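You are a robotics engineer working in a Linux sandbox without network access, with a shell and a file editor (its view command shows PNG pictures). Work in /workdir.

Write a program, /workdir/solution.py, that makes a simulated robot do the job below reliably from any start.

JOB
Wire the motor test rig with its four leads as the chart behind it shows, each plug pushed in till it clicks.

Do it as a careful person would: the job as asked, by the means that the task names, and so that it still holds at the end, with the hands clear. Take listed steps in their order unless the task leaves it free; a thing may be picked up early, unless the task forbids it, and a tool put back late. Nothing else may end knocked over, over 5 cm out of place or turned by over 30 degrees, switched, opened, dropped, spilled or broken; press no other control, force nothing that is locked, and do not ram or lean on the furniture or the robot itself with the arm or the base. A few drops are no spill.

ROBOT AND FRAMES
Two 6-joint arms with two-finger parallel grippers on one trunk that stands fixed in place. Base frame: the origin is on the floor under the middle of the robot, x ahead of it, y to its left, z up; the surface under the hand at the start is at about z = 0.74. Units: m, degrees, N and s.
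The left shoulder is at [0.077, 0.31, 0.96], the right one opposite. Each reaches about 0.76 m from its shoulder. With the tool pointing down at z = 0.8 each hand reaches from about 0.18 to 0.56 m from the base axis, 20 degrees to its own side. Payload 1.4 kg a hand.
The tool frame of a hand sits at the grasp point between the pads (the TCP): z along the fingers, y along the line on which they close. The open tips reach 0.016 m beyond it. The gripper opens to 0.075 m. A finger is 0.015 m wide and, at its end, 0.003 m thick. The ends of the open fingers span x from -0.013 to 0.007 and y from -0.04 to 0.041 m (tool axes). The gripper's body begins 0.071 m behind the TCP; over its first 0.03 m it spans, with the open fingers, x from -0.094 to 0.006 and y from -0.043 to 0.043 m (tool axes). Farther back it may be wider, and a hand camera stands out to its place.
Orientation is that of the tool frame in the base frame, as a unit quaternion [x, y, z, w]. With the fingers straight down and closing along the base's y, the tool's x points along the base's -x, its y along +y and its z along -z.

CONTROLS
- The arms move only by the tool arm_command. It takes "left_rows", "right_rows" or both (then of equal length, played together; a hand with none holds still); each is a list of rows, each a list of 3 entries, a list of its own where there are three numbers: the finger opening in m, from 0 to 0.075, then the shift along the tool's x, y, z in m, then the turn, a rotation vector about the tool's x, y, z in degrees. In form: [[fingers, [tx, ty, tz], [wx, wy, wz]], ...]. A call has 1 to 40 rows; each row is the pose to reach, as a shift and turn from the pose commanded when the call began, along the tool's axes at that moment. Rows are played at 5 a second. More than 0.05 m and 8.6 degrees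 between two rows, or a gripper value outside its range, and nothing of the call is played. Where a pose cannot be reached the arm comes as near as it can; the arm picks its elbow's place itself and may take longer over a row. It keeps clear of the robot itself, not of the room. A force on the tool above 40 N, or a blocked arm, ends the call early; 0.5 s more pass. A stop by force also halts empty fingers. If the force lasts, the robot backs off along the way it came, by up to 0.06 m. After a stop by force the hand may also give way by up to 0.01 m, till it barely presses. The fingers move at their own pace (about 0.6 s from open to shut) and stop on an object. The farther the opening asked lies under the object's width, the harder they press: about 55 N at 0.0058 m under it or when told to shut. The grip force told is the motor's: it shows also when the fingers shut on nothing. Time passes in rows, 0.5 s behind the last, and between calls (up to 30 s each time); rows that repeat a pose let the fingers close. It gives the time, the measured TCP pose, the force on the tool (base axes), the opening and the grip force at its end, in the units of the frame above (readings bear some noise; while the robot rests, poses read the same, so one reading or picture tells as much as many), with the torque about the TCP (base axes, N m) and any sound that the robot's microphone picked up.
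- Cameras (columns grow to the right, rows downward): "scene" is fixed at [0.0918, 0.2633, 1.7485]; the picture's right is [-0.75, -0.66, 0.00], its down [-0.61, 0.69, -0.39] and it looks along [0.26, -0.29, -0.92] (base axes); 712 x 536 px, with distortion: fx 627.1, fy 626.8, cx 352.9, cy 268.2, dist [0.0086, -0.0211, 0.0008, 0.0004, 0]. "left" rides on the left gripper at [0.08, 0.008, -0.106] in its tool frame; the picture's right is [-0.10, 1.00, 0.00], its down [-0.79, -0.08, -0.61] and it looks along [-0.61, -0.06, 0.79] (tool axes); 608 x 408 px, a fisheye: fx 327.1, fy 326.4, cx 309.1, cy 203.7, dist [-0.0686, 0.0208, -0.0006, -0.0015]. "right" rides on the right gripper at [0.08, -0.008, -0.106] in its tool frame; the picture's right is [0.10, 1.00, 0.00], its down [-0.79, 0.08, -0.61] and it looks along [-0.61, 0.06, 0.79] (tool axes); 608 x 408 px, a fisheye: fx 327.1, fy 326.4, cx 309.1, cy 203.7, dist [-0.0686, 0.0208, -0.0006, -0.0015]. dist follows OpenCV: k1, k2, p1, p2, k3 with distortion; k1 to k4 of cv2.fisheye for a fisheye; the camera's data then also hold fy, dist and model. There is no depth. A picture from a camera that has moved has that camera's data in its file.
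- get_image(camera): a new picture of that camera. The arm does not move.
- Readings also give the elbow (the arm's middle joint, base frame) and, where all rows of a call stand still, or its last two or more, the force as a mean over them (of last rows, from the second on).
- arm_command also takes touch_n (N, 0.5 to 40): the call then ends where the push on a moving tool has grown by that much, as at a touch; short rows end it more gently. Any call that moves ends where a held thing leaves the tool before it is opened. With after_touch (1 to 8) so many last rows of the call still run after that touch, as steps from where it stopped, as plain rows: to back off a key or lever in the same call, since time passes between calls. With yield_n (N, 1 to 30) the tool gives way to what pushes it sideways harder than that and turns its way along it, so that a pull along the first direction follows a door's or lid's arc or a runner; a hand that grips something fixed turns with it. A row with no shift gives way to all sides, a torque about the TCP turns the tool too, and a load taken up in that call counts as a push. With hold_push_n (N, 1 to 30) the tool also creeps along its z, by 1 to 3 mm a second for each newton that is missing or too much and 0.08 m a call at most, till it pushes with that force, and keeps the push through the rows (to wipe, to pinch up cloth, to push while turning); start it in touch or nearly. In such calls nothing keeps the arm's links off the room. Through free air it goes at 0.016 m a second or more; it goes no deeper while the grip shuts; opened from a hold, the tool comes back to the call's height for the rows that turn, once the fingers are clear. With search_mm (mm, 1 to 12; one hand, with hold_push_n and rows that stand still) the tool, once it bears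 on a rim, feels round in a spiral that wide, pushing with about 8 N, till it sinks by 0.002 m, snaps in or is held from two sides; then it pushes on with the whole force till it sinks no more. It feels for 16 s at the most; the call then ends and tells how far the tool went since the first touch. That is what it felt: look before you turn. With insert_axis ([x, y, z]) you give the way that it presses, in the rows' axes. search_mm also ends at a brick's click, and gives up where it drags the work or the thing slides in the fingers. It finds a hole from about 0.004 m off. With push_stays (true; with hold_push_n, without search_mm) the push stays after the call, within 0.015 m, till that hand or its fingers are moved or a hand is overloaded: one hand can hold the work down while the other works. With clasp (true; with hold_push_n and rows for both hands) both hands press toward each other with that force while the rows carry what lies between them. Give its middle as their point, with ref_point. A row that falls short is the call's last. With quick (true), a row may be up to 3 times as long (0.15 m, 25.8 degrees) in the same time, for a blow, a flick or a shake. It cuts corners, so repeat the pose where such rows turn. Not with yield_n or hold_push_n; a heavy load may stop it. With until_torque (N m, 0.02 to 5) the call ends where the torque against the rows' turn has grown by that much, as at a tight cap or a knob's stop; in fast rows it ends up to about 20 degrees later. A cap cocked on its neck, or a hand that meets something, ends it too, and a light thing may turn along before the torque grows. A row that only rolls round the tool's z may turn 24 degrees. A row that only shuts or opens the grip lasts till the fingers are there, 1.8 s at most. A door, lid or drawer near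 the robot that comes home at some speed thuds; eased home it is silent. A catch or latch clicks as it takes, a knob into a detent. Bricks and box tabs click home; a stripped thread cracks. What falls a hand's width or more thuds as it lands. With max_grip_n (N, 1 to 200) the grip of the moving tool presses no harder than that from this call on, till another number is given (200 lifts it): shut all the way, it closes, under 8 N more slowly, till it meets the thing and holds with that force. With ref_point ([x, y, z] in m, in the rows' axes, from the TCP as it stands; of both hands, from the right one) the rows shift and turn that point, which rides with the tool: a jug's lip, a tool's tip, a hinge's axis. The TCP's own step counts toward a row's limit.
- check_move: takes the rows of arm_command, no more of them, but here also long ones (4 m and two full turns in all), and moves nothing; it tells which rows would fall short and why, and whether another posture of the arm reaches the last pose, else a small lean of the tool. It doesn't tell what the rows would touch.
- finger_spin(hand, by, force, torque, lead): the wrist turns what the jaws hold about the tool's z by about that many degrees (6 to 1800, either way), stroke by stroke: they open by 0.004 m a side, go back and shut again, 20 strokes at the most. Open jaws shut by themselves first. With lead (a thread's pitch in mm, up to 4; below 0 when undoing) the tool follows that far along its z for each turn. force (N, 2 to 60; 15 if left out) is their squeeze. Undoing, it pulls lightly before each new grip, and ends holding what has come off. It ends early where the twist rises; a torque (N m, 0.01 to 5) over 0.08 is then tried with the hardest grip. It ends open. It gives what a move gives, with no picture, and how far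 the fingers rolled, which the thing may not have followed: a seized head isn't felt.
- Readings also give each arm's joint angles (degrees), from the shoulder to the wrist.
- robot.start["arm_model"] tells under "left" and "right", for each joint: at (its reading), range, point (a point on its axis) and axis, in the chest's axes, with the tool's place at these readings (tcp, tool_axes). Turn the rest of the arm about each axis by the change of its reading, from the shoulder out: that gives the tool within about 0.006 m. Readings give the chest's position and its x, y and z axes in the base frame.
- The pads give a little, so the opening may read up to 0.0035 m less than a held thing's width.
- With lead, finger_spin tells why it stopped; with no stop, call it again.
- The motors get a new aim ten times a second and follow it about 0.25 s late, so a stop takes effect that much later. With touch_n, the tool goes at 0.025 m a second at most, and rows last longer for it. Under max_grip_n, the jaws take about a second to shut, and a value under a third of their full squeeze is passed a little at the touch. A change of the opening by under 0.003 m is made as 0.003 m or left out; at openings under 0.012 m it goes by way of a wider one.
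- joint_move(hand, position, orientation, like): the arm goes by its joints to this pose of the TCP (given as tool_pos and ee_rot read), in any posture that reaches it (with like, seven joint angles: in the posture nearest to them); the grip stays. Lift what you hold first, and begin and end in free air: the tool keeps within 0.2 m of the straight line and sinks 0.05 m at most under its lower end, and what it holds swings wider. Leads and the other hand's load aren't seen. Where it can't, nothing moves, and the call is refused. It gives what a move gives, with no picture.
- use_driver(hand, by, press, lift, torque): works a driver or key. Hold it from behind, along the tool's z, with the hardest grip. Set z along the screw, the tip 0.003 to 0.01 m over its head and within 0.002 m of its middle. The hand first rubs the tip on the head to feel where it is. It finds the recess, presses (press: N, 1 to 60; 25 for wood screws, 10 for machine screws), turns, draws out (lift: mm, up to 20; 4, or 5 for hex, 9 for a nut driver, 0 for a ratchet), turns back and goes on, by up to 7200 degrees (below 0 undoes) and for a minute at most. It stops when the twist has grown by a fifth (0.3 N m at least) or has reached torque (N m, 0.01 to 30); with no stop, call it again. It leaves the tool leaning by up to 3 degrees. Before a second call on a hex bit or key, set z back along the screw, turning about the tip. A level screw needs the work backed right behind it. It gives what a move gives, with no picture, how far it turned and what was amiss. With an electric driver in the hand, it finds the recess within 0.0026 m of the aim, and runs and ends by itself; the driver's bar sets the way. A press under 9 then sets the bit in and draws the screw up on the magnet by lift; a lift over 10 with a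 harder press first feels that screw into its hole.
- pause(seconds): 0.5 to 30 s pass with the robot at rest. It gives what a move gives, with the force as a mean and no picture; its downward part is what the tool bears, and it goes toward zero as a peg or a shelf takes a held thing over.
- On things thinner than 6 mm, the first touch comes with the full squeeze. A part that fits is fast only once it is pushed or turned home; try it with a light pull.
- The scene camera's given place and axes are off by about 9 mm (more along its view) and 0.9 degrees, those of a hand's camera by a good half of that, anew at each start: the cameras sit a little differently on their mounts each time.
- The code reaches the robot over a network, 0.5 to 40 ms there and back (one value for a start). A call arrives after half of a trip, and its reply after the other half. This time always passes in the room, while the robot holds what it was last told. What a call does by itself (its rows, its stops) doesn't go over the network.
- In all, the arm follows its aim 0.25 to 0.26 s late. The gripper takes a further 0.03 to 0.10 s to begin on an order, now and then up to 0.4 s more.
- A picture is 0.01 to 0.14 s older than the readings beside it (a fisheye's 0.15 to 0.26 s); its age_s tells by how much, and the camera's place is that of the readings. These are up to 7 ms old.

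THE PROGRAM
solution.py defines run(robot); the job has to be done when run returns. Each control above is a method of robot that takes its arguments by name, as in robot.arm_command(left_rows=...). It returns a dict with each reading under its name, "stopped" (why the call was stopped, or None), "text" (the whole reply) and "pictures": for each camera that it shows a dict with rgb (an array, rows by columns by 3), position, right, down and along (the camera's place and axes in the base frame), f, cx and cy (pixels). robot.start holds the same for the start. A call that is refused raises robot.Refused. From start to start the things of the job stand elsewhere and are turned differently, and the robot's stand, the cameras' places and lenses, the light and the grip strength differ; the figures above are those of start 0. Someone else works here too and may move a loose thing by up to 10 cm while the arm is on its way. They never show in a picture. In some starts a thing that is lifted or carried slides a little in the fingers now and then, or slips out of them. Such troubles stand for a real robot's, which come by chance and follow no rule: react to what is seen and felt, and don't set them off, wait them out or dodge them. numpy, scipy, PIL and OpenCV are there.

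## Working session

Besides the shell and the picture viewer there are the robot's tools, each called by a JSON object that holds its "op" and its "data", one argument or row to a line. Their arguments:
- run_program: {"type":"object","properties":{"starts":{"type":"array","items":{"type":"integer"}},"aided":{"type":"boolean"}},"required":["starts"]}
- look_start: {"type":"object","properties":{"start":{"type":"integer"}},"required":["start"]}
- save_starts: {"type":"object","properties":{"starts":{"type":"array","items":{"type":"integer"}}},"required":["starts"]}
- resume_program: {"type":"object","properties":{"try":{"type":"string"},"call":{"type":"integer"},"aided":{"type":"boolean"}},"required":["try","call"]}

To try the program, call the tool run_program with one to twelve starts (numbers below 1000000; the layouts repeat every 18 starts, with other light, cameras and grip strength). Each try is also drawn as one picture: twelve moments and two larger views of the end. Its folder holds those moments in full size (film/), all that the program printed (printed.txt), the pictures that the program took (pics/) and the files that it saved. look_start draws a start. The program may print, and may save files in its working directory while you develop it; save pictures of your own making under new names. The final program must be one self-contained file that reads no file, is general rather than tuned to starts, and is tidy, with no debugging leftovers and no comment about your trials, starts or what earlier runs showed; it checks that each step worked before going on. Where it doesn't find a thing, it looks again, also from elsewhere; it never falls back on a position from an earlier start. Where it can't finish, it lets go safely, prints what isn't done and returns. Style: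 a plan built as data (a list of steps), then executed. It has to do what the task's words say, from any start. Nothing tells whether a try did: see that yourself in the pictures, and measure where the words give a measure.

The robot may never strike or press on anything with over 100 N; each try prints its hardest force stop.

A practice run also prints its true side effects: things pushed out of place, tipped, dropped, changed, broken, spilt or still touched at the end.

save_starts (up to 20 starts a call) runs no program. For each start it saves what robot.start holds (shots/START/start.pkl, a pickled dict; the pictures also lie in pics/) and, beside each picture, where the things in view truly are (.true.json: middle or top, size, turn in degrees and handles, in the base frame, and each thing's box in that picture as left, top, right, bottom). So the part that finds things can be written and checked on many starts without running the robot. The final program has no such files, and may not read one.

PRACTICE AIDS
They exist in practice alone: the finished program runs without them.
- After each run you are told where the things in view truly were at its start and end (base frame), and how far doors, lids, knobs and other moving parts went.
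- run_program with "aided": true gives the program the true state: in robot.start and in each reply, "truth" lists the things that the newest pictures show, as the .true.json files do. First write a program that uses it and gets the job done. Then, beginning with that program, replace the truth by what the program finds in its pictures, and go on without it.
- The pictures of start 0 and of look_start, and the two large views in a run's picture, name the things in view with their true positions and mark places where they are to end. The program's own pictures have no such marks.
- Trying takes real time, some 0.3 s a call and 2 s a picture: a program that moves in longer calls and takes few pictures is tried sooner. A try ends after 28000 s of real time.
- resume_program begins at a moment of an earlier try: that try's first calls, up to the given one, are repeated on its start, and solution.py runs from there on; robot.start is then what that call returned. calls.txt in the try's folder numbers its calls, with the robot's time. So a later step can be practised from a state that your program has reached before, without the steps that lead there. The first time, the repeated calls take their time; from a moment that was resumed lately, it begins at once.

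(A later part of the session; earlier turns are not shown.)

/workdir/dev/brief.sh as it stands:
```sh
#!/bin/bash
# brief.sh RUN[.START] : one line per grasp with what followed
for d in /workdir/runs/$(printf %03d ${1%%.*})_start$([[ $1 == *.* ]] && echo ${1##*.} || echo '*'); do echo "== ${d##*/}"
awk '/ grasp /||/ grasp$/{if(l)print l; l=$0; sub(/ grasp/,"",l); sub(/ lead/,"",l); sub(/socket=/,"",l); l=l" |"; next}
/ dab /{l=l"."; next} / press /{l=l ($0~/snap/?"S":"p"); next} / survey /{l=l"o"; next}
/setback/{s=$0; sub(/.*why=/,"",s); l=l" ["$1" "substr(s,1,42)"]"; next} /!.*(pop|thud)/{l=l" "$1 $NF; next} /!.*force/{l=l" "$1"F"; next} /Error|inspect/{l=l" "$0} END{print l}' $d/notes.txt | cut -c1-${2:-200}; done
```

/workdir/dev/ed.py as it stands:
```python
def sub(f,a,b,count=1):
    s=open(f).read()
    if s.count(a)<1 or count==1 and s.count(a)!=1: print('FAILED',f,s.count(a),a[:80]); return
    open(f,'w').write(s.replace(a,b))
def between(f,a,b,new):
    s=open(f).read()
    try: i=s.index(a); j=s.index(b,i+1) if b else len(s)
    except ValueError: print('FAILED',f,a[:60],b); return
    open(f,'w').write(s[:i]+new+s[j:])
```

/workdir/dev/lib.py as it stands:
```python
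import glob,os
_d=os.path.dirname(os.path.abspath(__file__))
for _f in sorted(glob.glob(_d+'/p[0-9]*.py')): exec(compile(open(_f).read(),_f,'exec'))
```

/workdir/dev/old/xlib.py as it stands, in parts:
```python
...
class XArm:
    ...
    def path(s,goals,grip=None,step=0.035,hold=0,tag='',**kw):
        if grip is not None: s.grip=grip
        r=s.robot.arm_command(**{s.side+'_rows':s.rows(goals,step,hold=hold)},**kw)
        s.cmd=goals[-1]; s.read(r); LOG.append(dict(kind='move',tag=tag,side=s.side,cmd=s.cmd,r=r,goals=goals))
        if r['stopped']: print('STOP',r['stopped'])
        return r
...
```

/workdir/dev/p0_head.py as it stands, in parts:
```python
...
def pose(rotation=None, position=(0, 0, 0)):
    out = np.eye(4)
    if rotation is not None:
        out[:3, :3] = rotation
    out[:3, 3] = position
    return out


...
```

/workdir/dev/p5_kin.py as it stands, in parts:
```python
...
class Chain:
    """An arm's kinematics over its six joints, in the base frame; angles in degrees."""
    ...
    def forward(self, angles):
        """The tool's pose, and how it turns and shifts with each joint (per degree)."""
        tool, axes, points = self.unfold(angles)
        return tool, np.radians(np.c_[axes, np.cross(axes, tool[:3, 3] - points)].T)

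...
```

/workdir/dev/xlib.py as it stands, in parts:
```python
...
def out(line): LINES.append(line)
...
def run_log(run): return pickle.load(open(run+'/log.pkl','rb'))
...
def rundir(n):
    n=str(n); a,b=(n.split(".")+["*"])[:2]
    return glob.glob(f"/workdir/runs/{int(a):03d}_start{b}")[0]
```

```bash
cd /workdir/dev; sed -n '/^142 grasp/,/^232 /p' /workdir/runs/046_start120/notes.txt | cut -c1-170; python - <<'E'
from xlib import *
D=run_log(rundir('46.120'))
for n,(name,kw,r) in enumerate(D['calls'],1):
    if 150<=n<=172 or 203<=n<=224:
        side=kw.get('camera') or kw.get('hand') or ('left' if 'left_rows' in kw else 'right')
        if name!='get_image': print(n,name[:5],side[0],len(kw.get(side+'_rows',[])),r.get(side+'_tool_pos'),r.get(side+'_opening'),r.get(side+'_joint angles'),r.get(side+'_ft_force'),'OOR' if 'out of reach' in r['text'] else '')
E
```

```text
142 grasp signal lead left at(-38,-83,13) H38/-24 op32 as0 en8 c0.24 TANGLE socket=THROTTLE OUT
144 lying m7 moved[ 0.7 -2.1  1.3] [ 1.  -0.1 -0.4] tool[-0.5  3.1 -1. ] [ 1.   3.5 69.3] T[ 0.8 -0.4 -0.9] 0 90 sh0.97
150 lying m5 moved[-0.1  0.4 -0.4] [ 0.3  0.2 -0.3] tool[ 0.3 -0.1  0.3] [ 1.2  1.1 11.7] T[ 1.1 -0.1 -1.1] -0 90 sh0.88
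152 lying m4 moved[-0.1  0.1 -0.1] [-0.   0.1  0.1] tool[1.  0.3 0. ] [-0.6  2.4 -0.2] T[ 1.1  0.  -1. ] -0 90 sh0.93
153 grip opening=0.0105
155 held m6 share=0.882 hidden=0.0222 moved[-0.2  0.8  0.2] [-0.1  0.   0.3] T[ 0.5  0.2 -0.9] -0 90
158 setback why=the left hand didn't get where it was sent
   !162  thud
211 survey m10 sig(-133,-87,47) sig(-115,-79,69)
211 grasp signal lead left at(-133,-87,47) H38/-24 op32 as0 en32 c0.98 TANGLE socket=THROTTLE OUT
213 lying m6 moved[-0.3  1.1 -1.7] [0.2 0.5 0.4] tool[ 1.4 -0.7  0.4] [-7.4 -0.8 58.5] T[-0.2  0.2  0.5] 0 89 sh0.93
221 lying m0 moved[0.7 0.4 0.2] [0. 0. 0.] tool[ 0.1  0.2 -0.2] [-0.1  0.8 10.3] T[-0.1 -0.8  0.4] -1 90 sh0.84
   !222 stopped in row 4 (left hand): the force on the tool passed its limit at 40 N (the readings are from after the stop); the commanded pose is now the measured one 
222 setback why=the left arm was stopped
229 survey m14 sig(-133,-86,45) sig(-103,-89,56) pow(-88,-242,-9) pow(-80,-170,-2)
229 grasp signal lead right at(-103,-89,56) H38/-24 op20 as0 en40 c0.63 socket=THROTTLE OUT
231 lying m14 moved[-16.2   9.8  -6.6] [-0.2 -0.5 -1.6] tool[ 8.4 -7.6  5.7] [ 3.  -6.  65.4] T[ 0.9  1.  -1.4] -10 71 sh0.99
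237 lying m7 moved[-0.   2.   1.8] [-2.6  2.2 -1.3] tool[-0.   0.4 -2.5] [-0.3 -2.9  9. ] T[ 1.7  3.  -3.4] -9 70 sh0.76
239 lying m7 moved[-0.1 -0.6  0.1] [ 0.5  0.5 -0.2] tool[-0.2 -1.1  0.3] [3.1 0.7 1.5] T[ 2.2  3.5 -3.7] -9 70 sh0.84
240 grip opening=0.0105
242 held m9 share=0.962 hidden=0.122 moved[-0.6 -0.  -1.1] [-0.4 -0.   0.2] T[ 1.7  3.6 -2.7] -8 71
244 held m26 share=0.755 hidden=0.333 moved[-0.   0.6 -0.9] [-0.4  0.3  0.1] T[ 4.3  0.7 -2.2] -0 89
248 dry at[-0.4 -0.5  0.4] [-3.9  1.2  6.5]
250 dab at[0.  0.2 0. ] [ 3.5 -1.3 -3.9] offset[0. 0.] miss[-1.3 -4. ] m10 T[ 4.5  0.7 -2.2] 0 90
252 dab at[-0.1  0.1 -0.1] [ 2.4 -0.7 -4. ] offset[0. 0.] miss[-0.7 -4. ] m10 T[ 4.4  0.3 -2.3] -0 90
254 dab at[-0.4  0.2  0.3] [ 2.1 -1.3 -4.7] offset[0. 0.] miss[-1.3 -4.7] m10 T[ 4.1  0.6 -1.9] -1 90
256 dab at[-0.2  0.2  0.1] [ 2.4 -0.2 -2.5] offset[0. 0.] miss[-0.1 -2.6] m12 T[ 4.4  0.8 -1.8] 0 90
258 press force=[15, 0, 0] heard= [ 0.9 -0.5 -0.2] [-1.   0.3 -0.6] m12 T[ 4.   0.3 -2. ] -0 91
   !259  snap
260 press force=[26, 0, 1] heard=snap [-0.2 -0.2  0.1] [ 4.6  0.3 -0.7] m14 T[ 4.6  0.3 -2. ] -1 90
262 press force=[26, 0, 1] heard= [-0.7  0.3  0.5] [ 4.5  0.2 -0.7] m14 T[ 4.5  0.1 -1.9] -0 90
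266 survey m12 sig(-108,-35,-75) pow(-88,-242,-9) pow(-80,-170,-3)
266 grasp signal lead left at(-108,-35,-75) H38/-24 op32 as0 enNone c0.15 socket=DRIVER SIGNAL
269 lying m13 moved[-2.2 -1.3 -1.3] [ 0.2 -0.3 -0. ] tool[3.5 1.  1.6] [-2.7  5.3 63.9] T[ 0.5 -0.5 -0.5] 179 90 sh0.97
272 lying m9 moved[ 0.5 -1.8  0. ] [-0.1 -0.   0.1] tool[-0.3 -0.1 -0.4] [ 0.1 -2.1 16.4] T[ 0.4 -0.5 -0.5] 179 90 sh0.95
274 lying m7 moved[ 0.7 -1.7  0.2] [ 0.1 -0.3 -0.2] tool[-0.4 -0.2 -0.4] [-0.3 -1.   0.3] T[ 0.5 -0.8 -0.7] 179 90 sh0.99
275 grip opening=0.0105
278 held m7 share=0.944 hidden=0.0111 moved[-0.   1.  -0.1] [0.1 0.  0.1] T[ 0.5  0.5 -1. ] -169 89
280 dry at[-0.4  0.2 -0.4] [-10.3  -3.    2. ]
282 dab at[-0.   0.1 -0.1] [ 1.1  1.  -1.2] offset[0. 0.] miss[ 1.  -1.2] m8 T[ 1.1  0.1 -0.5] 180 90
284 dab at[-0.2 -0.1  0.1] [ 2.   0.5 -0.4] offset[0. 0.] miss[ 0.5 -0.4] m8 T[ 1.  -0.5 -0.7] 179 90
286 press force=[15, 0, 0] heard= [-1.  -0.6  0.1] [-4.4 -0.1  0.2] m9 T[ 0.6 -0.1 -1.2] 175 91
   !287  snap
288 press force=[26, 0, 0] heard=snap [-0.3 -0.2 -0.1] [ 0.9 -0.1  0.2] m9 T[ 0.9 -0.1 -1.2] 177 90
290 press force=[26, 0, 0] heard= [ 0.3  0.5 -0.3] [ 0.9 -0.   0.3] m9 T[ 0.9  0.  -0.9] -177 90
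295 survey m12 pow(-89,-240,-10) pow(-80,-169,-2)
295 grasp power lead right at(-80,-169,-2) H32/-23 op41 as0 en0 c0.26 LOOP socket=METER OUT
297 lying m9 moved[-0.5 -9.8 -0.8] [-0.4 -0.  -0.5] tool[ 0.3 11.8  0.7] [-6.7 -3.  62.9] T[ 1.5  0.5 -1.3] 0 90 sh0.98
301 lying m7 moved[-0.2 -0.1 -0.3] [-0.5 -0.2  0.7] tool[-0.2  0.2 -0.1] [ 1.4 -2.5 11.5] T[ 1.1  0.4 -0.6] -0 90 sh0.90
303 lying m6 moved[0.  0.  0.2] [-0.1 -0.1  0.2] tool[-0.4  0.6 -0.3] [-0.4 -2.8 -0.1] T[ 1.   0.3 -0.3] -0 90 sh0.87
304 grip opening=0.0197
306 held m10 share=0.952 hidden=0 moved[ 0.1 -0.7 -0.9] [-0.3  0.1 -0.5] T[ 2.1 -0.6 -1.9] -0 91
309 held m6 share=0.938 hidden=0 moved[-0.3 -0.5 -0.7] [-0.8 -0.1 -0.4] T[ 1.8  0.4 -2. ] 0 89
311 dry at[-0.2 -0.5  0.2] [-3.2 -0.3  8.8]
313 dab at[-0.2  0.3  0.3] [ 1.2 -0.5 -4.2] offset[0. 0.] miss[-0.5 -4.2] m7 T[ 1.2  0.4 -1.4] -1 89
315 dab at[-0.4  0.2  0.1] [ 1.2 -0.5 -2.5] offset[0. 0.] miss[-0.5 -2.5] m7 T[ 1.2  0.5 -1.7] 0 89
317 dab at[-0.4  0.4  0.4] [ 1.6  0.6 -0.6] offset[0. 0.] miss[ 0.7 -0.6] m7 T[ 1.6  0.5 -1.8] -1 90
319 press force=[15, 0, 0] heard= [-0.3 -0.   0.4] [-4.2 -0.3 -0.6] m7 T[ 1.8 -0.4 -1.9] -1 90
   !320  snap
321 press force=[26, 0, 1] heard=snap [ 0.2 -0.3  0.4] [ 1.2 -0.2 -0.7] m9 T[ 1.2 -0.3 -2. ] -1 90
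323 press force=[26, 0, 1] heard= [-0.2  0.4  0.4] [ 1.2 -0.3 -0.6] m10 T[ 1.2 -0.4 -1.8] -1 90
327 survey m11 pow(-91,-185,-62)
327 grasp power lead right at(-91,-185,-62) H38/-24 op41 as0 en-4 c0.26 LOOP socket=DRIVER POWER
329 lying m7 moved[10.2  9.6  5.5] [-1.2 -0.2  0.9] tool[-5.4 -3.7 -5.7] [ 1.8  8.2 61.1] T[ 0.4  0.5 -1. ] 1 73 sh0.98
335 lying m4 moved[-0.3  0.5 -0.5] [-0.3 -0.2  0.1] tool[ 0.1 -0.2  0.7] [ 1.5  0.9 12.5] T[ 0.2  0.4 -0.9] 0 73 sh0.99
337 lying m3 moved[ 0.1 -0.3 -0. ] [-0.1  0.   0.2] tool[ 0.1 -0.   0.2] [0.8 0.5 0.9] T[ 0.1  0.4 -0.7] 0 73 sh0.91
338 grip opening=0.0197
340 held m5 share=0.841 hidden=0 moved[-0.7 -0.5  0.3] [-0.   0.1  0.3] T[ 0.8 -0.  -1.7] -0 74
343 held m6 share=0.957 hidden=0 moved[ 0.4 -1.4 -0.3] [-0.3 -0.1  0.3] T[-0.   0.1 -0.9] -1 90
345 dry at[ 0.4 -0.4  0.4] [-6.1  2.7  3.4]
347 dab at[-0.2  0.4  0. ] [-0.3 -1.9 -4. ] offset[0. 0.] miss[-1.9 -4.1] m8 T[-0.3  0.1 -1.2] -1 89
349 dab at[-0.3 -0.2  0.1] [ 0.5 -0.3  0.4] offset[0. 0.] miss[-0.3  0.5] m8 T[-0.5 -0.4 -0.9] -1 90
351 press force=[15, 0, 0] heard= [ 0.2 -0.2  0. ] [-6.  -0.3  0.5] m8 T[-0.  -0.3 -0.9] -1 90
   !352  snap
353 press force=[26, 0, 0] heard=snap [ 0.1 -0.5  0.1] [-0.2 -0.3  0.3] m8 T[-0.2 -0.3 -1.1] 0 90
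355 press force=[26, 0, 0] heard= [-0.3  0.3  0.1] [-0.1 -0.3  0.3] m8 T[-0.1 -0.3 -0.9] 0 89
360 survey m8 
362 survey m4 
364 survey m11 
367 survey m9 
369 survey m6 
371 survey m11 
371 pairs scores=[258, 4, 0] leads=sup sup pow pow
371 inspect gaps=0.2 -0.0 -0.6 -0.5 -1.1 -0.8 -0.7 -0.1
151 arm_c l 5 [0.4298, -0.1078, 0.7554] 0.032 [54.1, 68.9, 0.0, 50.5, 46.2, 123.9, 61.2] [-6.3, 9.6, 4.3] 
153 arm_c l 4 [0.4299, -0.1086, 0.7554] 0.0105 [54.1, 69.0, 0.0, 50.5, 45.8, 123.7, 61.1] [-3.0, 5.2, 4.1] 
154 arm_c l 9 [0.4069, -0.113, 0.7823] 0.0105 [56.5, 64.9, 0.0, 52.1, 50.7, 124.4, 63.7] [1.2, -1.7, -4.4] 
156 arm_c l 19 [0.4079, -0.1092, 1.0787] 0.0105 [56.8, 53.2, 0.0, 9.8, 82.3, 125.2, 54.3] [1.0, 0.3, -4.5] 
157 arm_c l 24 [0.4066, -0.1043, 1.1038] 0.0105 [56.6, 53.6, 0.0, 3.4, 84.6, 125.2, 54.0] [4.1, -9.1, 10.5] OOR
158 arm_c l 14 [0.4066, -0.1026, 1.1029] 0.0105 [56.5, 53.6, 0.0, 3.5, 84.8, 125.2, 53.7] [4.4, -8.6, 9.6] OOR
159 arm_c l 4 [0.4048, -0.0983, 1.118] 0.0105 [56.4, 50.9, 0.0, 5.6, 83.9, 125.1, 53.5] [1.1, -1.5, -2.4] 
160 arm_c l 26 [0.4037, -0.0937, 1.1508] 0.0105 [56.2, 48.4, 0.0, 3.8, 82.8, 124.9, 53.0] [1.1, -5.6, 7.6] OOR
161 arm_c l 16 [0.4034, -0.0935, 1.1463] 0.0105 [56.2, 48.9, 0.0, 3.6, 83.4, 124.8, 52.9] [1.8, -7.8, 11.0] OOR
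162 arm_c l 4 [0.4039, -0.0932, 1.146] 0.0245 [56.1, 49.0, 0.0, 3.5, 83.5, 124.8, 52.9] [2.9, -9.3, 13.3] 
163 arm_c l 5 [0.3943, -0.0851, 1.2113] 0.0245 [56.6, 41.6, 0.0, 5.7, 78.0, 124.6, 48.8] [2.6, -1.8, 3.0] 
164 arm_c l 20 [0.3887, -0.0758, 1.2076] 0.07 [56.2, 42.0, 0.0, 3.4, 81.9, 123.4, 48.8] [1.1, -4.3, 7.3] OOR
165 joint l 0 [0.39, -0.0787, 1.193] 0.07 [56.3, 41.4, 0.0, 7.7, 81.0, 123.4, 48.8] [0.6, 0.3, -3.9] 
166 arm_c l 13 [0.3855, -0.0638, 1.1933] 0.07 [54.1, 41.9, 0.0, 3.4, 86.4, 118.6, 49.6] [2.1, -1.8, 4.9] OOR
167 arm_c l 19 [0.3825, -0.0566, 1.204] 0.07 [53.1, 40.3, 0.0, 3.3, 86.9, 116.4, 49.7] [1.3, -3.5, 5.4] OOR
168 joint l 0 [0.3824, -0.0577, 1.1994] 0.07 [53.2, 40.0, 0.0, 4.8, 86.6, 116.3, 49.6] [1.7, -2.4, 3.5] 
169 arm_c l 14 [0.382, -0.0571, 1.2041] 0.07 [53.1, 40.3, 0.0, 3.4, 86.8, 116.3, 49.6] [1.7, -4.7, 8.2] OOR
170 arm_c l 19 [0.3834, -0.0545, 1.2053] 0.07 [52.4, 40.0, 0.0, 3.5, 86.8, 115.0, 49.7] [1.2, -2.8, -1.4] OOR
171 joint l 0 [0.3818, -0.0541, 1.2125] 0.07 [52.5, 39.3, 0.0, 3.4, 86.3, 115.0, 49.6] [2.7, -5.9, 10.6] 
172 arm_c l 14 [0.3813, -0.0528, 1.2097] 0.07 [52.4, 39.5, 0.0, 3.3, 87.0, 114.9, 49.6] [2.9, -6.7, 12.8] OOR
203 arm_c l 23 [0.2742, 0.1061, 1.4096] 0.07 [41.4, 9.3, 0.0, 2.0, 86.8, 100.0, 49.2] [-2.3, -1.1, 5.1] OOR
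204 joint l 0 [0.2712, 0.1089, 1.4118] 0.07 [41.3, 8.2, 0.0, 3.3, 86.3, 100.0, 49.3] [-0.5, 0.1, 3.4] 
205 arm_c l 19 [0.2705, 0.1101, 1.4133] 0.07 [41.2, 8.7, 0.0, 1.8, 86.8, 99.8, 49.3] [-0.1, -0.8, 2.9] OOR
206 arm_c l 24 [0.2565, 0.1221, 1.4219] 0.07 [40.3, 6.2, 0.0, 2.3, 86.9, 98.5, 49.3] [-1.5, -1.9, 4.4] OOR
207 joint l 0 [0.2546, 0.1236, 1.4246] 0.07 [40.2, 4.4, 0.0, 5.4, 85.4, 98.3, 49.4] [-1.7, 0.6, 3.7] 
208 arm_c l 19 [0.255, 0.1241, 1.425] 0.07 [39.9, 5.8, 0.0, 2.4, 86.6, 98.0, 49.4] [-0.8, -1.1, 4.9] OOR
209 arm_c l 24 [0.3271, 0.0638, 0.9495] 0.07 [37.0, 32.4, 0.0, 70.8, 82.1, 89.2, 35.0] [-7.6, 5.6, -3.0] 
210 joint l 0 [0.3382, 0.0547, 0.961] 0.07 [37.1, 34.1, 0.0, 65.1, 84.0, 89.1, 35.0] [-7.2, 6.4, -2.4] 
212 arm_c l 16 [0.3342, -0.1229, 0.8171] 0.032 [64.5, 73.4, 0.0, 27.2, 87.0, 126.9, 97.7] [-0.5, 4.8, 0.6] 
214 arm_c l 12 [0.3354, -0.0819, 0.7565] 0.0041 [61.7, 62.8, 0.0, 62.0, 61.5, 125.6, 93.2] [-0.7, -2.7, 6.1] 
215 arm_c l 4 [0.3449, -0.0988, 0.7842] 0.0041 [61.6, 61.4, 0.0, 57.8, 63.4, 125.8, 93.3] [0.5, 0.9, -3.7] 
216 arm_c l 6 [0.3439, -0.119, 0.7689] 0.0041 [63.0, 73.1, 0.0, 38.5, 74.4, 126.3, 95.8] [-2.8, 8.8, 2.1] 
217 arm_c l 4 [0.3426, -0.1177, 0.7675] 0.0323 [63.1, 73.4, 0.0, 38.3, 74.8, 126.3, 95.8] [-5.5, 15.2, 1.7] 
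218 arm_c l 3 [0.3438, -0.1201, 0.7686] 0.0323 [63.0, 73.2, 0.0, 38.4, 74.3, 126.1, 95.7] [4.4, -10.3, -2.4] 
219 arm_c l 3 [0.3421, -0.1212, 0.7688] 0.0323 [63.2, 73.3, 0.0, 38.1, 74.5, 125.9, 95.7] [-0.9, 2.9, -2.7] 
220 arm_c l 3 [0.3417, -0.1225, 0.769] 0.0323 [63.3, 73.2, 0.0, 38.2, 74.2, 125.9, 95.7] [2.9, -7.1, -2.8] 
222 arm_c l 5 [0.3425, -0.1226, 0.7578] 0.0323 [63.4, 74.9, 0.0, 37.5, 73.6, 126.4, 96.1] [4.2, -12.2, 2.5] 
223 arm_c l 4 [0.3425, -0.1226, 0.7579] 0.0323 [63.4, 74.8, 0.0, 37.6, 73.6, 126.4, 96.0] [4.3, -12.9, 0.3] 
224 arm_c l 5 [0.3382, -0.1195, 0.8102] 0.0323 [63.7, 70.4, 0.0, 34.5, 81.4, 126.4, 96.2] [1.8, -2.9, -3.8] 
```

View /workdir/runs/046_start120/film.png

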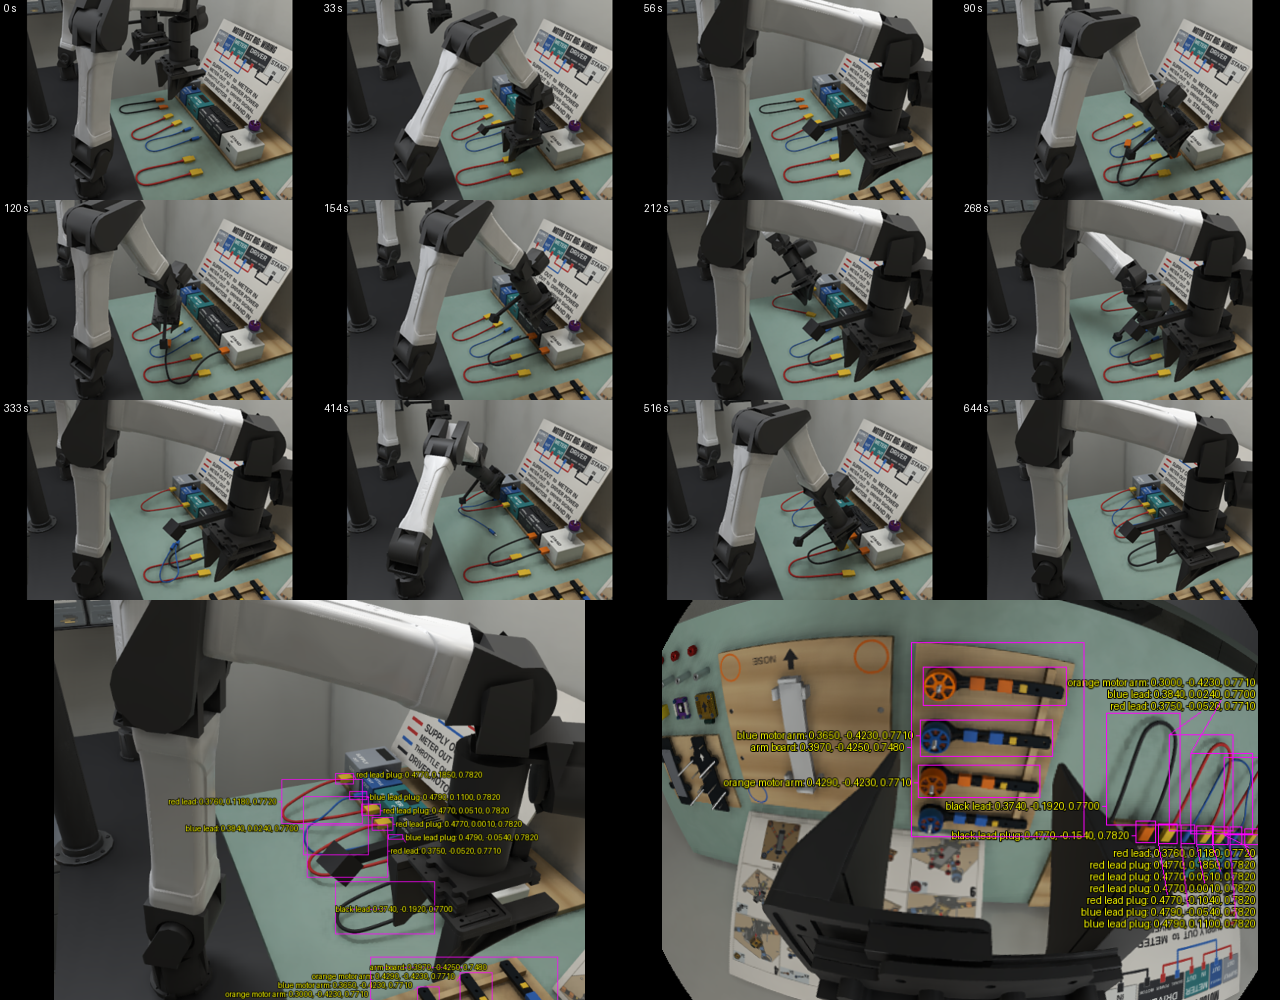

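```bash
cd /workdir/dev; cat p5_kin.py p5_zconsts.py; python - <<'E'
from xlib import *
start=pickle.load(open('/workdir/shots/1001/start.pkl','rb'))
ch=Chain(start['arm_model']['left'],pose(np.array(start["chest axes"]).T, start["chest position"]))
print(ch.limits)
for e in range(-10,50,5):
    a=np.array([0,40,e,0,90,0.]); 
    m=start['arm_model']['left']
    t=ch.forward(a)[0]; print(e,np.round(t[:3,3],3))
print(json.dumps(start['arm_model']['left'])[:1500])
E
```

```text
# ---------------------------------------------------------------- the arms

class Chain:
    """An arm's kinematics over its six joints, in the base frame; angles in degrees."""

    def __init__(self, model, chest):
        self.chest = chest
        self.moving = [i for i, axis in enumerate(model["axis"]) if np.linalg.norm(axis) > 0.5]
        self.rest = np.array(model["at"])[self.moving]
        self.limits = np.array(model["range"])[self.moving]
        self.points = apply(chest, model["point"])[self.moving]
        axes = np.array(model["axis"])[self.moving] @ chest[:3, :3].T
        self.axes = axes / np.linalg.norm(axes, axis=1, keepdims=True)
        tool_axes = Rotation.from_matrix(np.array(model["tool_axes"]).T).as_matrix()
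        self.tool = chest @ pose(tool_axes, model["tcp"])

    def unfold(self, angles):
        """The tool's pose, and each joint's axis and a point on it."""
        frame, axes, points = np.eye(4), [], []
        for point, axis, angle in zip(self.points, self.axes, np.radians(angles - self.rest)):
            axes.append(frame[:3, :3] @ axis)
            points.append(apply(frame, point))
            rotation = rotation_of(axis * angle)
            frame = frame @ pose(rotation, point - rotation @ point)
        return frame @ self.tool, axes, points

    def forward(self, angles):
        """The tool's pose, and how it turns and shifts with each joint (per degree)."""
        tool, axes, points = self.unfold(angles)
        return tool, np.radians(np.c_[axes, np.cross(axes, tool[:3, 3] - points)].T)

    def body_room(self, angles):
        """How far the wrist and the hand's camera are from meeting the beam that carries the shoulders."""
        tool, _, points = self.unfold(angles)
        offsets = apply(inverse(self.chest), [points[4], apply(tool, (0.079, 0, -0.125))]) - (0.127, 0, -0.138)
        return (np.hypot(offsets[:, 0], offsets[:, 2]) - (0.159, 0.061)).min()

    def solve(self, goal, start, margins=0.0):
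        """Joint angles in range that reach the goal, or else its place rather than its turn; and whether they do."""
        low, high = self.limits[:, 0] + margins, self.limits[:, 1] - margins
        angles, weight = np.clip(start, low, high), np.array([0.04, 0.04, 0.04, 1, 1, 1])
        for _ in range(40):
            tool, slopes = self.forward(angles)
            error, free = difference(goal, tool), np.ones(6, bool)
            if np.abs(error).max() < 3e-5:
                return angles, True
            for _ in range(3):
                weighted = slopes * weight[:, None] * free
                step = np.linalg.solve(weighted.T @ weighted + 1e-10 * np.eye(6), weighted.T @ (error * weight))
                free &= np.where(step > 0, angles < high, angles > low)
            if np.abs(step * free).max() < 1e-4:
                break
            angles = np.clip(angles + step / max(1, np.abs(step).max() / 15), low, high)
        return angles, False


# Where the rig is first looked for, and how far off joints (degrees), rig and camera mount (radians, metres) may be.
BENCH = np.array([0.50, -0.02, 0.74])
DOUBTS = np.r_[1.5, 1.5, 1.5, 2.0, 2.0, 2.0, np.radians([0.3, 0.3, 1.5]), 0.03, 0.05, 0.004,
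               np.radians([0.35, 0.35, 0.35]), 0.005, 0.005, 0.005]
STIFFNESS = np.radians([80, 80, 80, 10, 10, 10])  # N m a degree
EASY_POSTURE = np.array([-20.0, 35, 100, 30, 90, 0])
# How near to its ends a joint may go at all, and how near before that is awkward.
JOINT_STOPS, JOINT_MARGINS = np.array([2, 2, 12, 1.5, 2, 1.5]), np.array([4, 4, 16, 3, 4, 3])


[[-148.  173.]
 [ -88.  118.]
 [   2.  175.]
 [ -88.   88.]
 [   2.  178.]
 [-118.  118.]]
-10 [0.479 0.3   1.591]
-5 [0.515 0.3   1.569]
0 [0.55  0.3   1.544]
5 [0.582 0.3   1.517]
10 [0.611 0.3   1.486]
15 [0.638 0.3   1.454]
20 [0.662 0.3   1.419]
25 [0.683 0.3   1.382]
30 [0.701 0.3   1.343]
35 [0.715 0.3   1.303]
40 [0.725 0.3   1.262]
45 [0.732 0.3   1.22 ]
{"at": [43.35, 15.25, 0.0, 85.8, 78.69, 90.76, 42.74], "range": [[-148.0, 173.0], [-88.0, 118.0], [0.0, 0.0], [2.0, 175.0], [-88.0, 88.0], [2.0, 178.0], [-118.0, 118.0]], "point": [[0.06, 0.3, -0.0409], [0.0745, 0.2863, 0.0], [0.0745, 0.2863, 0.0], [0.125, 0.2386, 0.2547], [0.3083, 0.0656, 0.2666], [0.3372, 0.0383, 0.1928], [0.3089, 0.0656, 0.1573]], "axis": [[0.0, 0.0, -1.0], [0.6864, 0.7272, 0.0], [0.0, 0.0, 0.0], [0.6864, 0.7272, 0.0], [0.6864, 0.7272, 0.0], [0.7272, -0.6864, 0.0043], [-0.0122, -0.0066, 0.9999]], "slides": [false, false, false, false, false, false, false], "tcp": [0.2666, 0.067, 0.0258], "tool_axes": [[-0.9999, 0.0107, -0.0122], [0.0106, 0.9999, 0.0068], [0.0122, 0.0066, -0.9999]]}
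```

```bash
cd /workdir/dev; python - <<'E'
from xlib import *
for run in sorted(r for pat in ('032*','037*','046*') for r in glob.glob(f'/workdir/runs/{pat}')):
    D=run_log(run); out=[]; G=[e for e in D['log'] if e['tag']=='grasp']+[dict(n=len(D['calls']))]
    for g,h in zip(G,G[1:]):
        E=[(r[s+'_joint angles'][3],r[s+'_tool_pos'][2],s[0],n) for n,(name,kw,r) in enumerate(D['calls'][g['n']:h['n']],g['n']) for s in('left','right') if s+'_rows' in kw]
        if E and min(E)[0]<48:
            low=min([e for e in E if e[1]<0.8] or [(0,)]); out.append(f"{g['socket'][:8]}:{min(E)[2]}{min(E)[0]:.0f}@{min(E)[1]-0.74:.2f}/{low[0]:.0f}")
    if out: print(os.path.basename(run),*out)
    run_log.cache_clear()
E
```

```text
032_start63 DRIVER P:l34@0.13/60
032_start64 DRIVER P:l17@0.13/42
032_start68 STAND IN:r44@0.09/44 DRIVER P:l22@0.13/53
032_start70 STAND IN:l29@0.10/48 THROTTLE:l34@0.34/89
032_start71 STAND IN:r36@0.08/46 DRIVER P:l25@0.04/25
032_start75 STAND IN:l23@0.06/23 METER OU:l47@0.09/64 DRIVER P:l36@0.12/65
032_start77 STAND IN:r34@0.10/42
037_start109 STAND IN:r19@0.33/82 SUPPLY O:l36@0.33/87
037_start72 STAND IN:r31@0.08/39 DRIVER P:l22@0.12/55
037_start76 STAND IN:r46@0.08/55 METER OU:l32@0.12/55 DRIVER P:l20@0.15/45
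037_start78 METER OU:l17@0.11/42 DRIVER P:l21@0.13/46
037_start83 STAND IN:r22@0.33/74
037_start84 STAND IN:r48@0.09/67 DRIVER P:l22@0.11/51
037_start86 STAND IN:r44@0.04/44 DRIVER P:l24@0.12/50
037_start88 STAND IN:l26@0.11/42 THROTTLE:l31@0.34/80
037_start89 STAND IN:r39@0.08/44 METER IN:r28@0.09/42 DRIVER P:l16@0.13/46
037_start93 STAND IN:r17@0.06/18 DRIVER P:l32@0.11/67
046_start111 STAND IN:l14@0.04/14 DRIVER P:l34@0.12/64
046_start112 DRIVER P:l19@0.13/46
046_start113 STAND IN:r30@0.08/46 STAND IN:r32@0.10/42 THROTTLE:l42@0.32/95
046_start114 METER IN:r32@0.12/37 DRIVER P:l13@0.15/38
046_start117 METER OU:l13@0.11/25 DRIVER P:l18@0.15/46
046_start118 STAND IN:r46@0.09/63 DRIVER P:l26@0.13/56
046_start119 STAND IN:r24@0.33/74
046_start120 THROTTLE:l2@0.64/50 THROTTLE:l27@0.08/38
046_start122 STAND IN:r21@0.11/52 STAND IN:r36@0.10/38 DRIVER P:l18@0.14/31
```

```bash
cd /workdir/dev; python - <<'E'
from xlib import *
for spec,sock in(('46.114','DRIVER POWER'),('46.111','STAND IN')):
    run=rundir(spec); D=run_log(run); G=[e for e in D['log'] if e['tag']=='grasp']+[dict(n=len(D['calls']))]
    for g,h in zip(G,G[1:]):
        if g['socket']==sock:
            print([l for l in open(run+'/notes.txt') if l.startswith(f"{g['n']} grasp")][0].strip())
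            for n,(name,kw,r) in enumerate(D['calls'][g['n']:min(h['n'],g['n']+34)],g['n']+1):
                for s in('left','right'):
                    if s+'_rows' in kw: print(' ',n,s[0],len(kw[s+'_rows']),r[s+'_tool_pos'],np.delete(r[s+'_joint angles'],2),'OOR'*('out of reach' in r['text']))
E
```

```text
272 grasp power lead left at(-92,-188,-62) H38/-24 op41 as0 en0 c0.20 LOOP socket=DRIVER POWER
  273 r 14 [0.2784, -0.4523, 0.9971] [-30.3   6.3  94.   79.2  89.4 -31.6] 
  274 l 29 [0.3856, -0.1985, 0.845] [55.2 54.4 61.7 25.6 82.8 -4.7] 
  276 l 10 [0.3802, -0.2011, 0.7856] [56.2 67.4 47.  35.3 85.2 -1.6] 
  277 l 2 [0.3796, -0.1995, 0.7805] [56.2 67.9 47.1 35.3 85.2 -1.6] 
  278 l 4 [0.3799, -0.1995, 0.7805] [56.3 67.9 47.1 35.3 85.6 -1.4] 
  280 l 5 [0.3801, -0.2019, 0.7704] [56.3 69.1 47.  33.8 85.5 -1.1] 
  282 l 4 [0.3805, -0.2027, 0.7693] [56.3 69.2 47.2 33.3 85.4 -1. ] 
  283 l 10 [0.3941, -0.1993, 0.7994] [55.  70.1 38.4 41.7 85.  -2.4] 
  285 l 9 [0.4346, -0.1978, 0.8867] [51.8 74.  13.2 56.3 83.9 -5.1] 
  286 l 18 [0.4318, -0.1092, 0.7958] [ 53.3  52.3  76.8  20.  118.9  44.6] 
  288 l 13 [0.4438, -0.1071, 0.7929] [ 52.1  53.9  74.7  20.1 118.4  43.2] 
  290 l 13 [0.4549, -0.1076, 0.7952] [ 51.   55.4  71.1  22.  117.5  42. ] 
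  292 l 13 [0.4554, -0.1049, 0.7947] [ 50.9  55.   72.   21.3 117.7  41.8] 
  294 l 13 [0.4554, -0.1063, 0.7947] [ 51.   55.4  71.1  22.1 117.8  42. ] 
  296 l 12 [0.4598, -0.106, 0.795] [ 50.6  55.9  70.3  22.1 117.8  41.8] 
  298 l 18 [0.4652, -0.1057, 0.7951] [ 50.2  56.4  69.6  21.8 117.6  41.5] 
  300 l 18 [0.4654, -0.1057, 0.7952] [ 50.1  57.   67.9  23.5 117.6  41.4] 
  302 l 4 [0.4703, -0.1048, 0.7963] [ 49.7  57.   67.9  22.8 117.6  41.1] 
  303 l 5 [0.4646, -0.1028, 0.8437] [ 50.1  51.9  66.2  29.8 117.7  41.3] 
  304 l 16 [0.3354, 0.1054, 0.9729] [29.5 22.  80.3 77.  85.9 29.9] 
  306 l 10 [0.2662, 0.151, 0.9749] [ 28.4   2.6 103.3  72.3  85.7  27.8] 
50 grasp motor lead left at(-46,142,15) H44/-24 op41 as0 enNone c0.80 socket=STAND IN
  51 l 15 [0.465, 0.2152, 0.819] [ 18.7  22.3 124.9  -3.3 115.   31.3] 
  53 l 7 [0.4761, 0.2102, 0.7718] [ 19.1  32.  126.4 -17.1 115.5  31.4] 
  54 l 3 [0.4758, 0.2088, 0.7695] [ 19.4  32.6 126.  -16.8 115.9  31.8] 
  56 l 6 [0.4733, 0.2086, 0.754] [ 19.5  35.3 126.5 -19.6 115.9  31.8] 
  58 l 4 [0.4734, 0.2086, 0.754] [ 19.5  35.3 126.6 -20.  115.9  31.5] 
  59 l 9 [0.4526, 0.203, 0.7878] [ 21.8  26.3 130.5 -14.1 117.7  33.4] 
  60 l 38 [0.48, -0.1335, 0.7936] [ 52.6  68.2  47.4  34.8 125.6  48.1] 
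  62 l 13 [0.495, -0.1324, 0.7932] [ 51.4  73.7  36.1  41.  125.5  47.4] 
  64 l 13 [0.5084, -0.1301, 0.7975] [ 50.   77.1  28.3  44.6 124.   46.3] 
  66 l 13 [0.5092, -0.1308, 0.7975] [ 49.9  78.3  25.8  46.  123.8  46.4] 
  68 l 12 [0.5138, -0.1309, 0.7974] [ 49.6  78.8  25.1  45.4 123.8  45.9] 
  70 l 16 [0.5142, -0.1308, 0.7971] [ 49.6  81.2  20.2  48.2 123.8  45.5] 
  72 l 18 [0.5183, -0.1306, 0.7966] [ 49.3  82.1  18.6  48.2 123.9  45.3] 
  74 l 16 [0.5109, -0.1216, 0.7793] [ 49.3  85.7  14.1  52.5 123.9  44.8] 
  76 l 4 [0.524, -0.1262, 0.7816] [ 48.7  85.5  15.1  48.4 123.9  44.8] 
  77 l 5 [0.5248, -0.1311, 0.8511] [ 49.   77.5  17.   51.2 124.1  44.8] 
  78 l 17 [0.3804, 0.139, 0.9464] [24.5 36.7 65.3 86.3 93.2 31.6] OOR
  80 l 4 [0.3991, 0.1291, 0.9619] [24.5 35.5 62.1 84.  92.6 30.7] 
```

```bash
cd /workdir/dev; cat > e.py <<'E'
from ed import *
sub('p5_kin.py','''# ---------------------------------------------------------------- the arms

''','''# ---------------------------------------------------------------- the arms

LEAST_ELBOW = 20  # a little below this the arm is straight, and beyond that its elbow would fold the wrong way


''')
sub('p5_kin.py','''        self.limits = np.array(model["range"])[self.moving]
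''','''        self.limits = np.array(model["range"])[self.moving]
        self.limits[2, 0] = LEAST_ELBOW
''')
sub('p5_zconsts.py','np.array([2, 2, 12, 1.5, 2, 1.5]), np.array([4, 4, 16, 3, 4, 3])','np.array([2, 2, 8, 1.5, 2, 1.5]), np.array([4, 4, 12, 3, 4, 3])')
E
python e.py; grep -n "limits" p[0-9]*.py | cut -c1-150; ./brief.sh 46.113 | grep -A2 '\['; ./brief.sh 46.122 | grep -A2 '\['
```

```text
p5_kin.py:13:        self.limits = np.array(model["range"])[self.moving]
p5_kin.py:14:        self.limits[2, 0] = LEAST_ELBOW
p5_kin.py:44:        low, high = self.limits[:, 0] + margins, self.limits[:, 1] - margins
p6_arm.py:92:        room = np.minimum(angles - self.chain.limits[:, 0], self.chain.limits[:, 1] - angles)
50 motor right at(-67,176,-9) H44/-24 op41 as0 enNone c0.54 STAND IN | [65 something keeps the fingers from getting d]o
70 motor right at(-69,176,-10) H38/-24 op41 as0 enNone c0.38 STAND IN |.pSpo
98 motor right at(-134,-86,58) H32/-23 op41 as0 enNone c0.62 DRIVER MOTOR |..pSpo
44 motor right at(-41,198,7) H44/-24 op41 as0 enNone c0.59 STAND IN | [59 something keeps the fingers from getting d]o
64 motor right at(-38,208,9) H38/-24 op41 as0 enNone c0.35 STAND IN |...pSpo
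97 motor right at(-131,-74,65) H32/-23 op34 as0 enNone c0.47 DRIVER MOTOR |..pppppppp.pSpo
```

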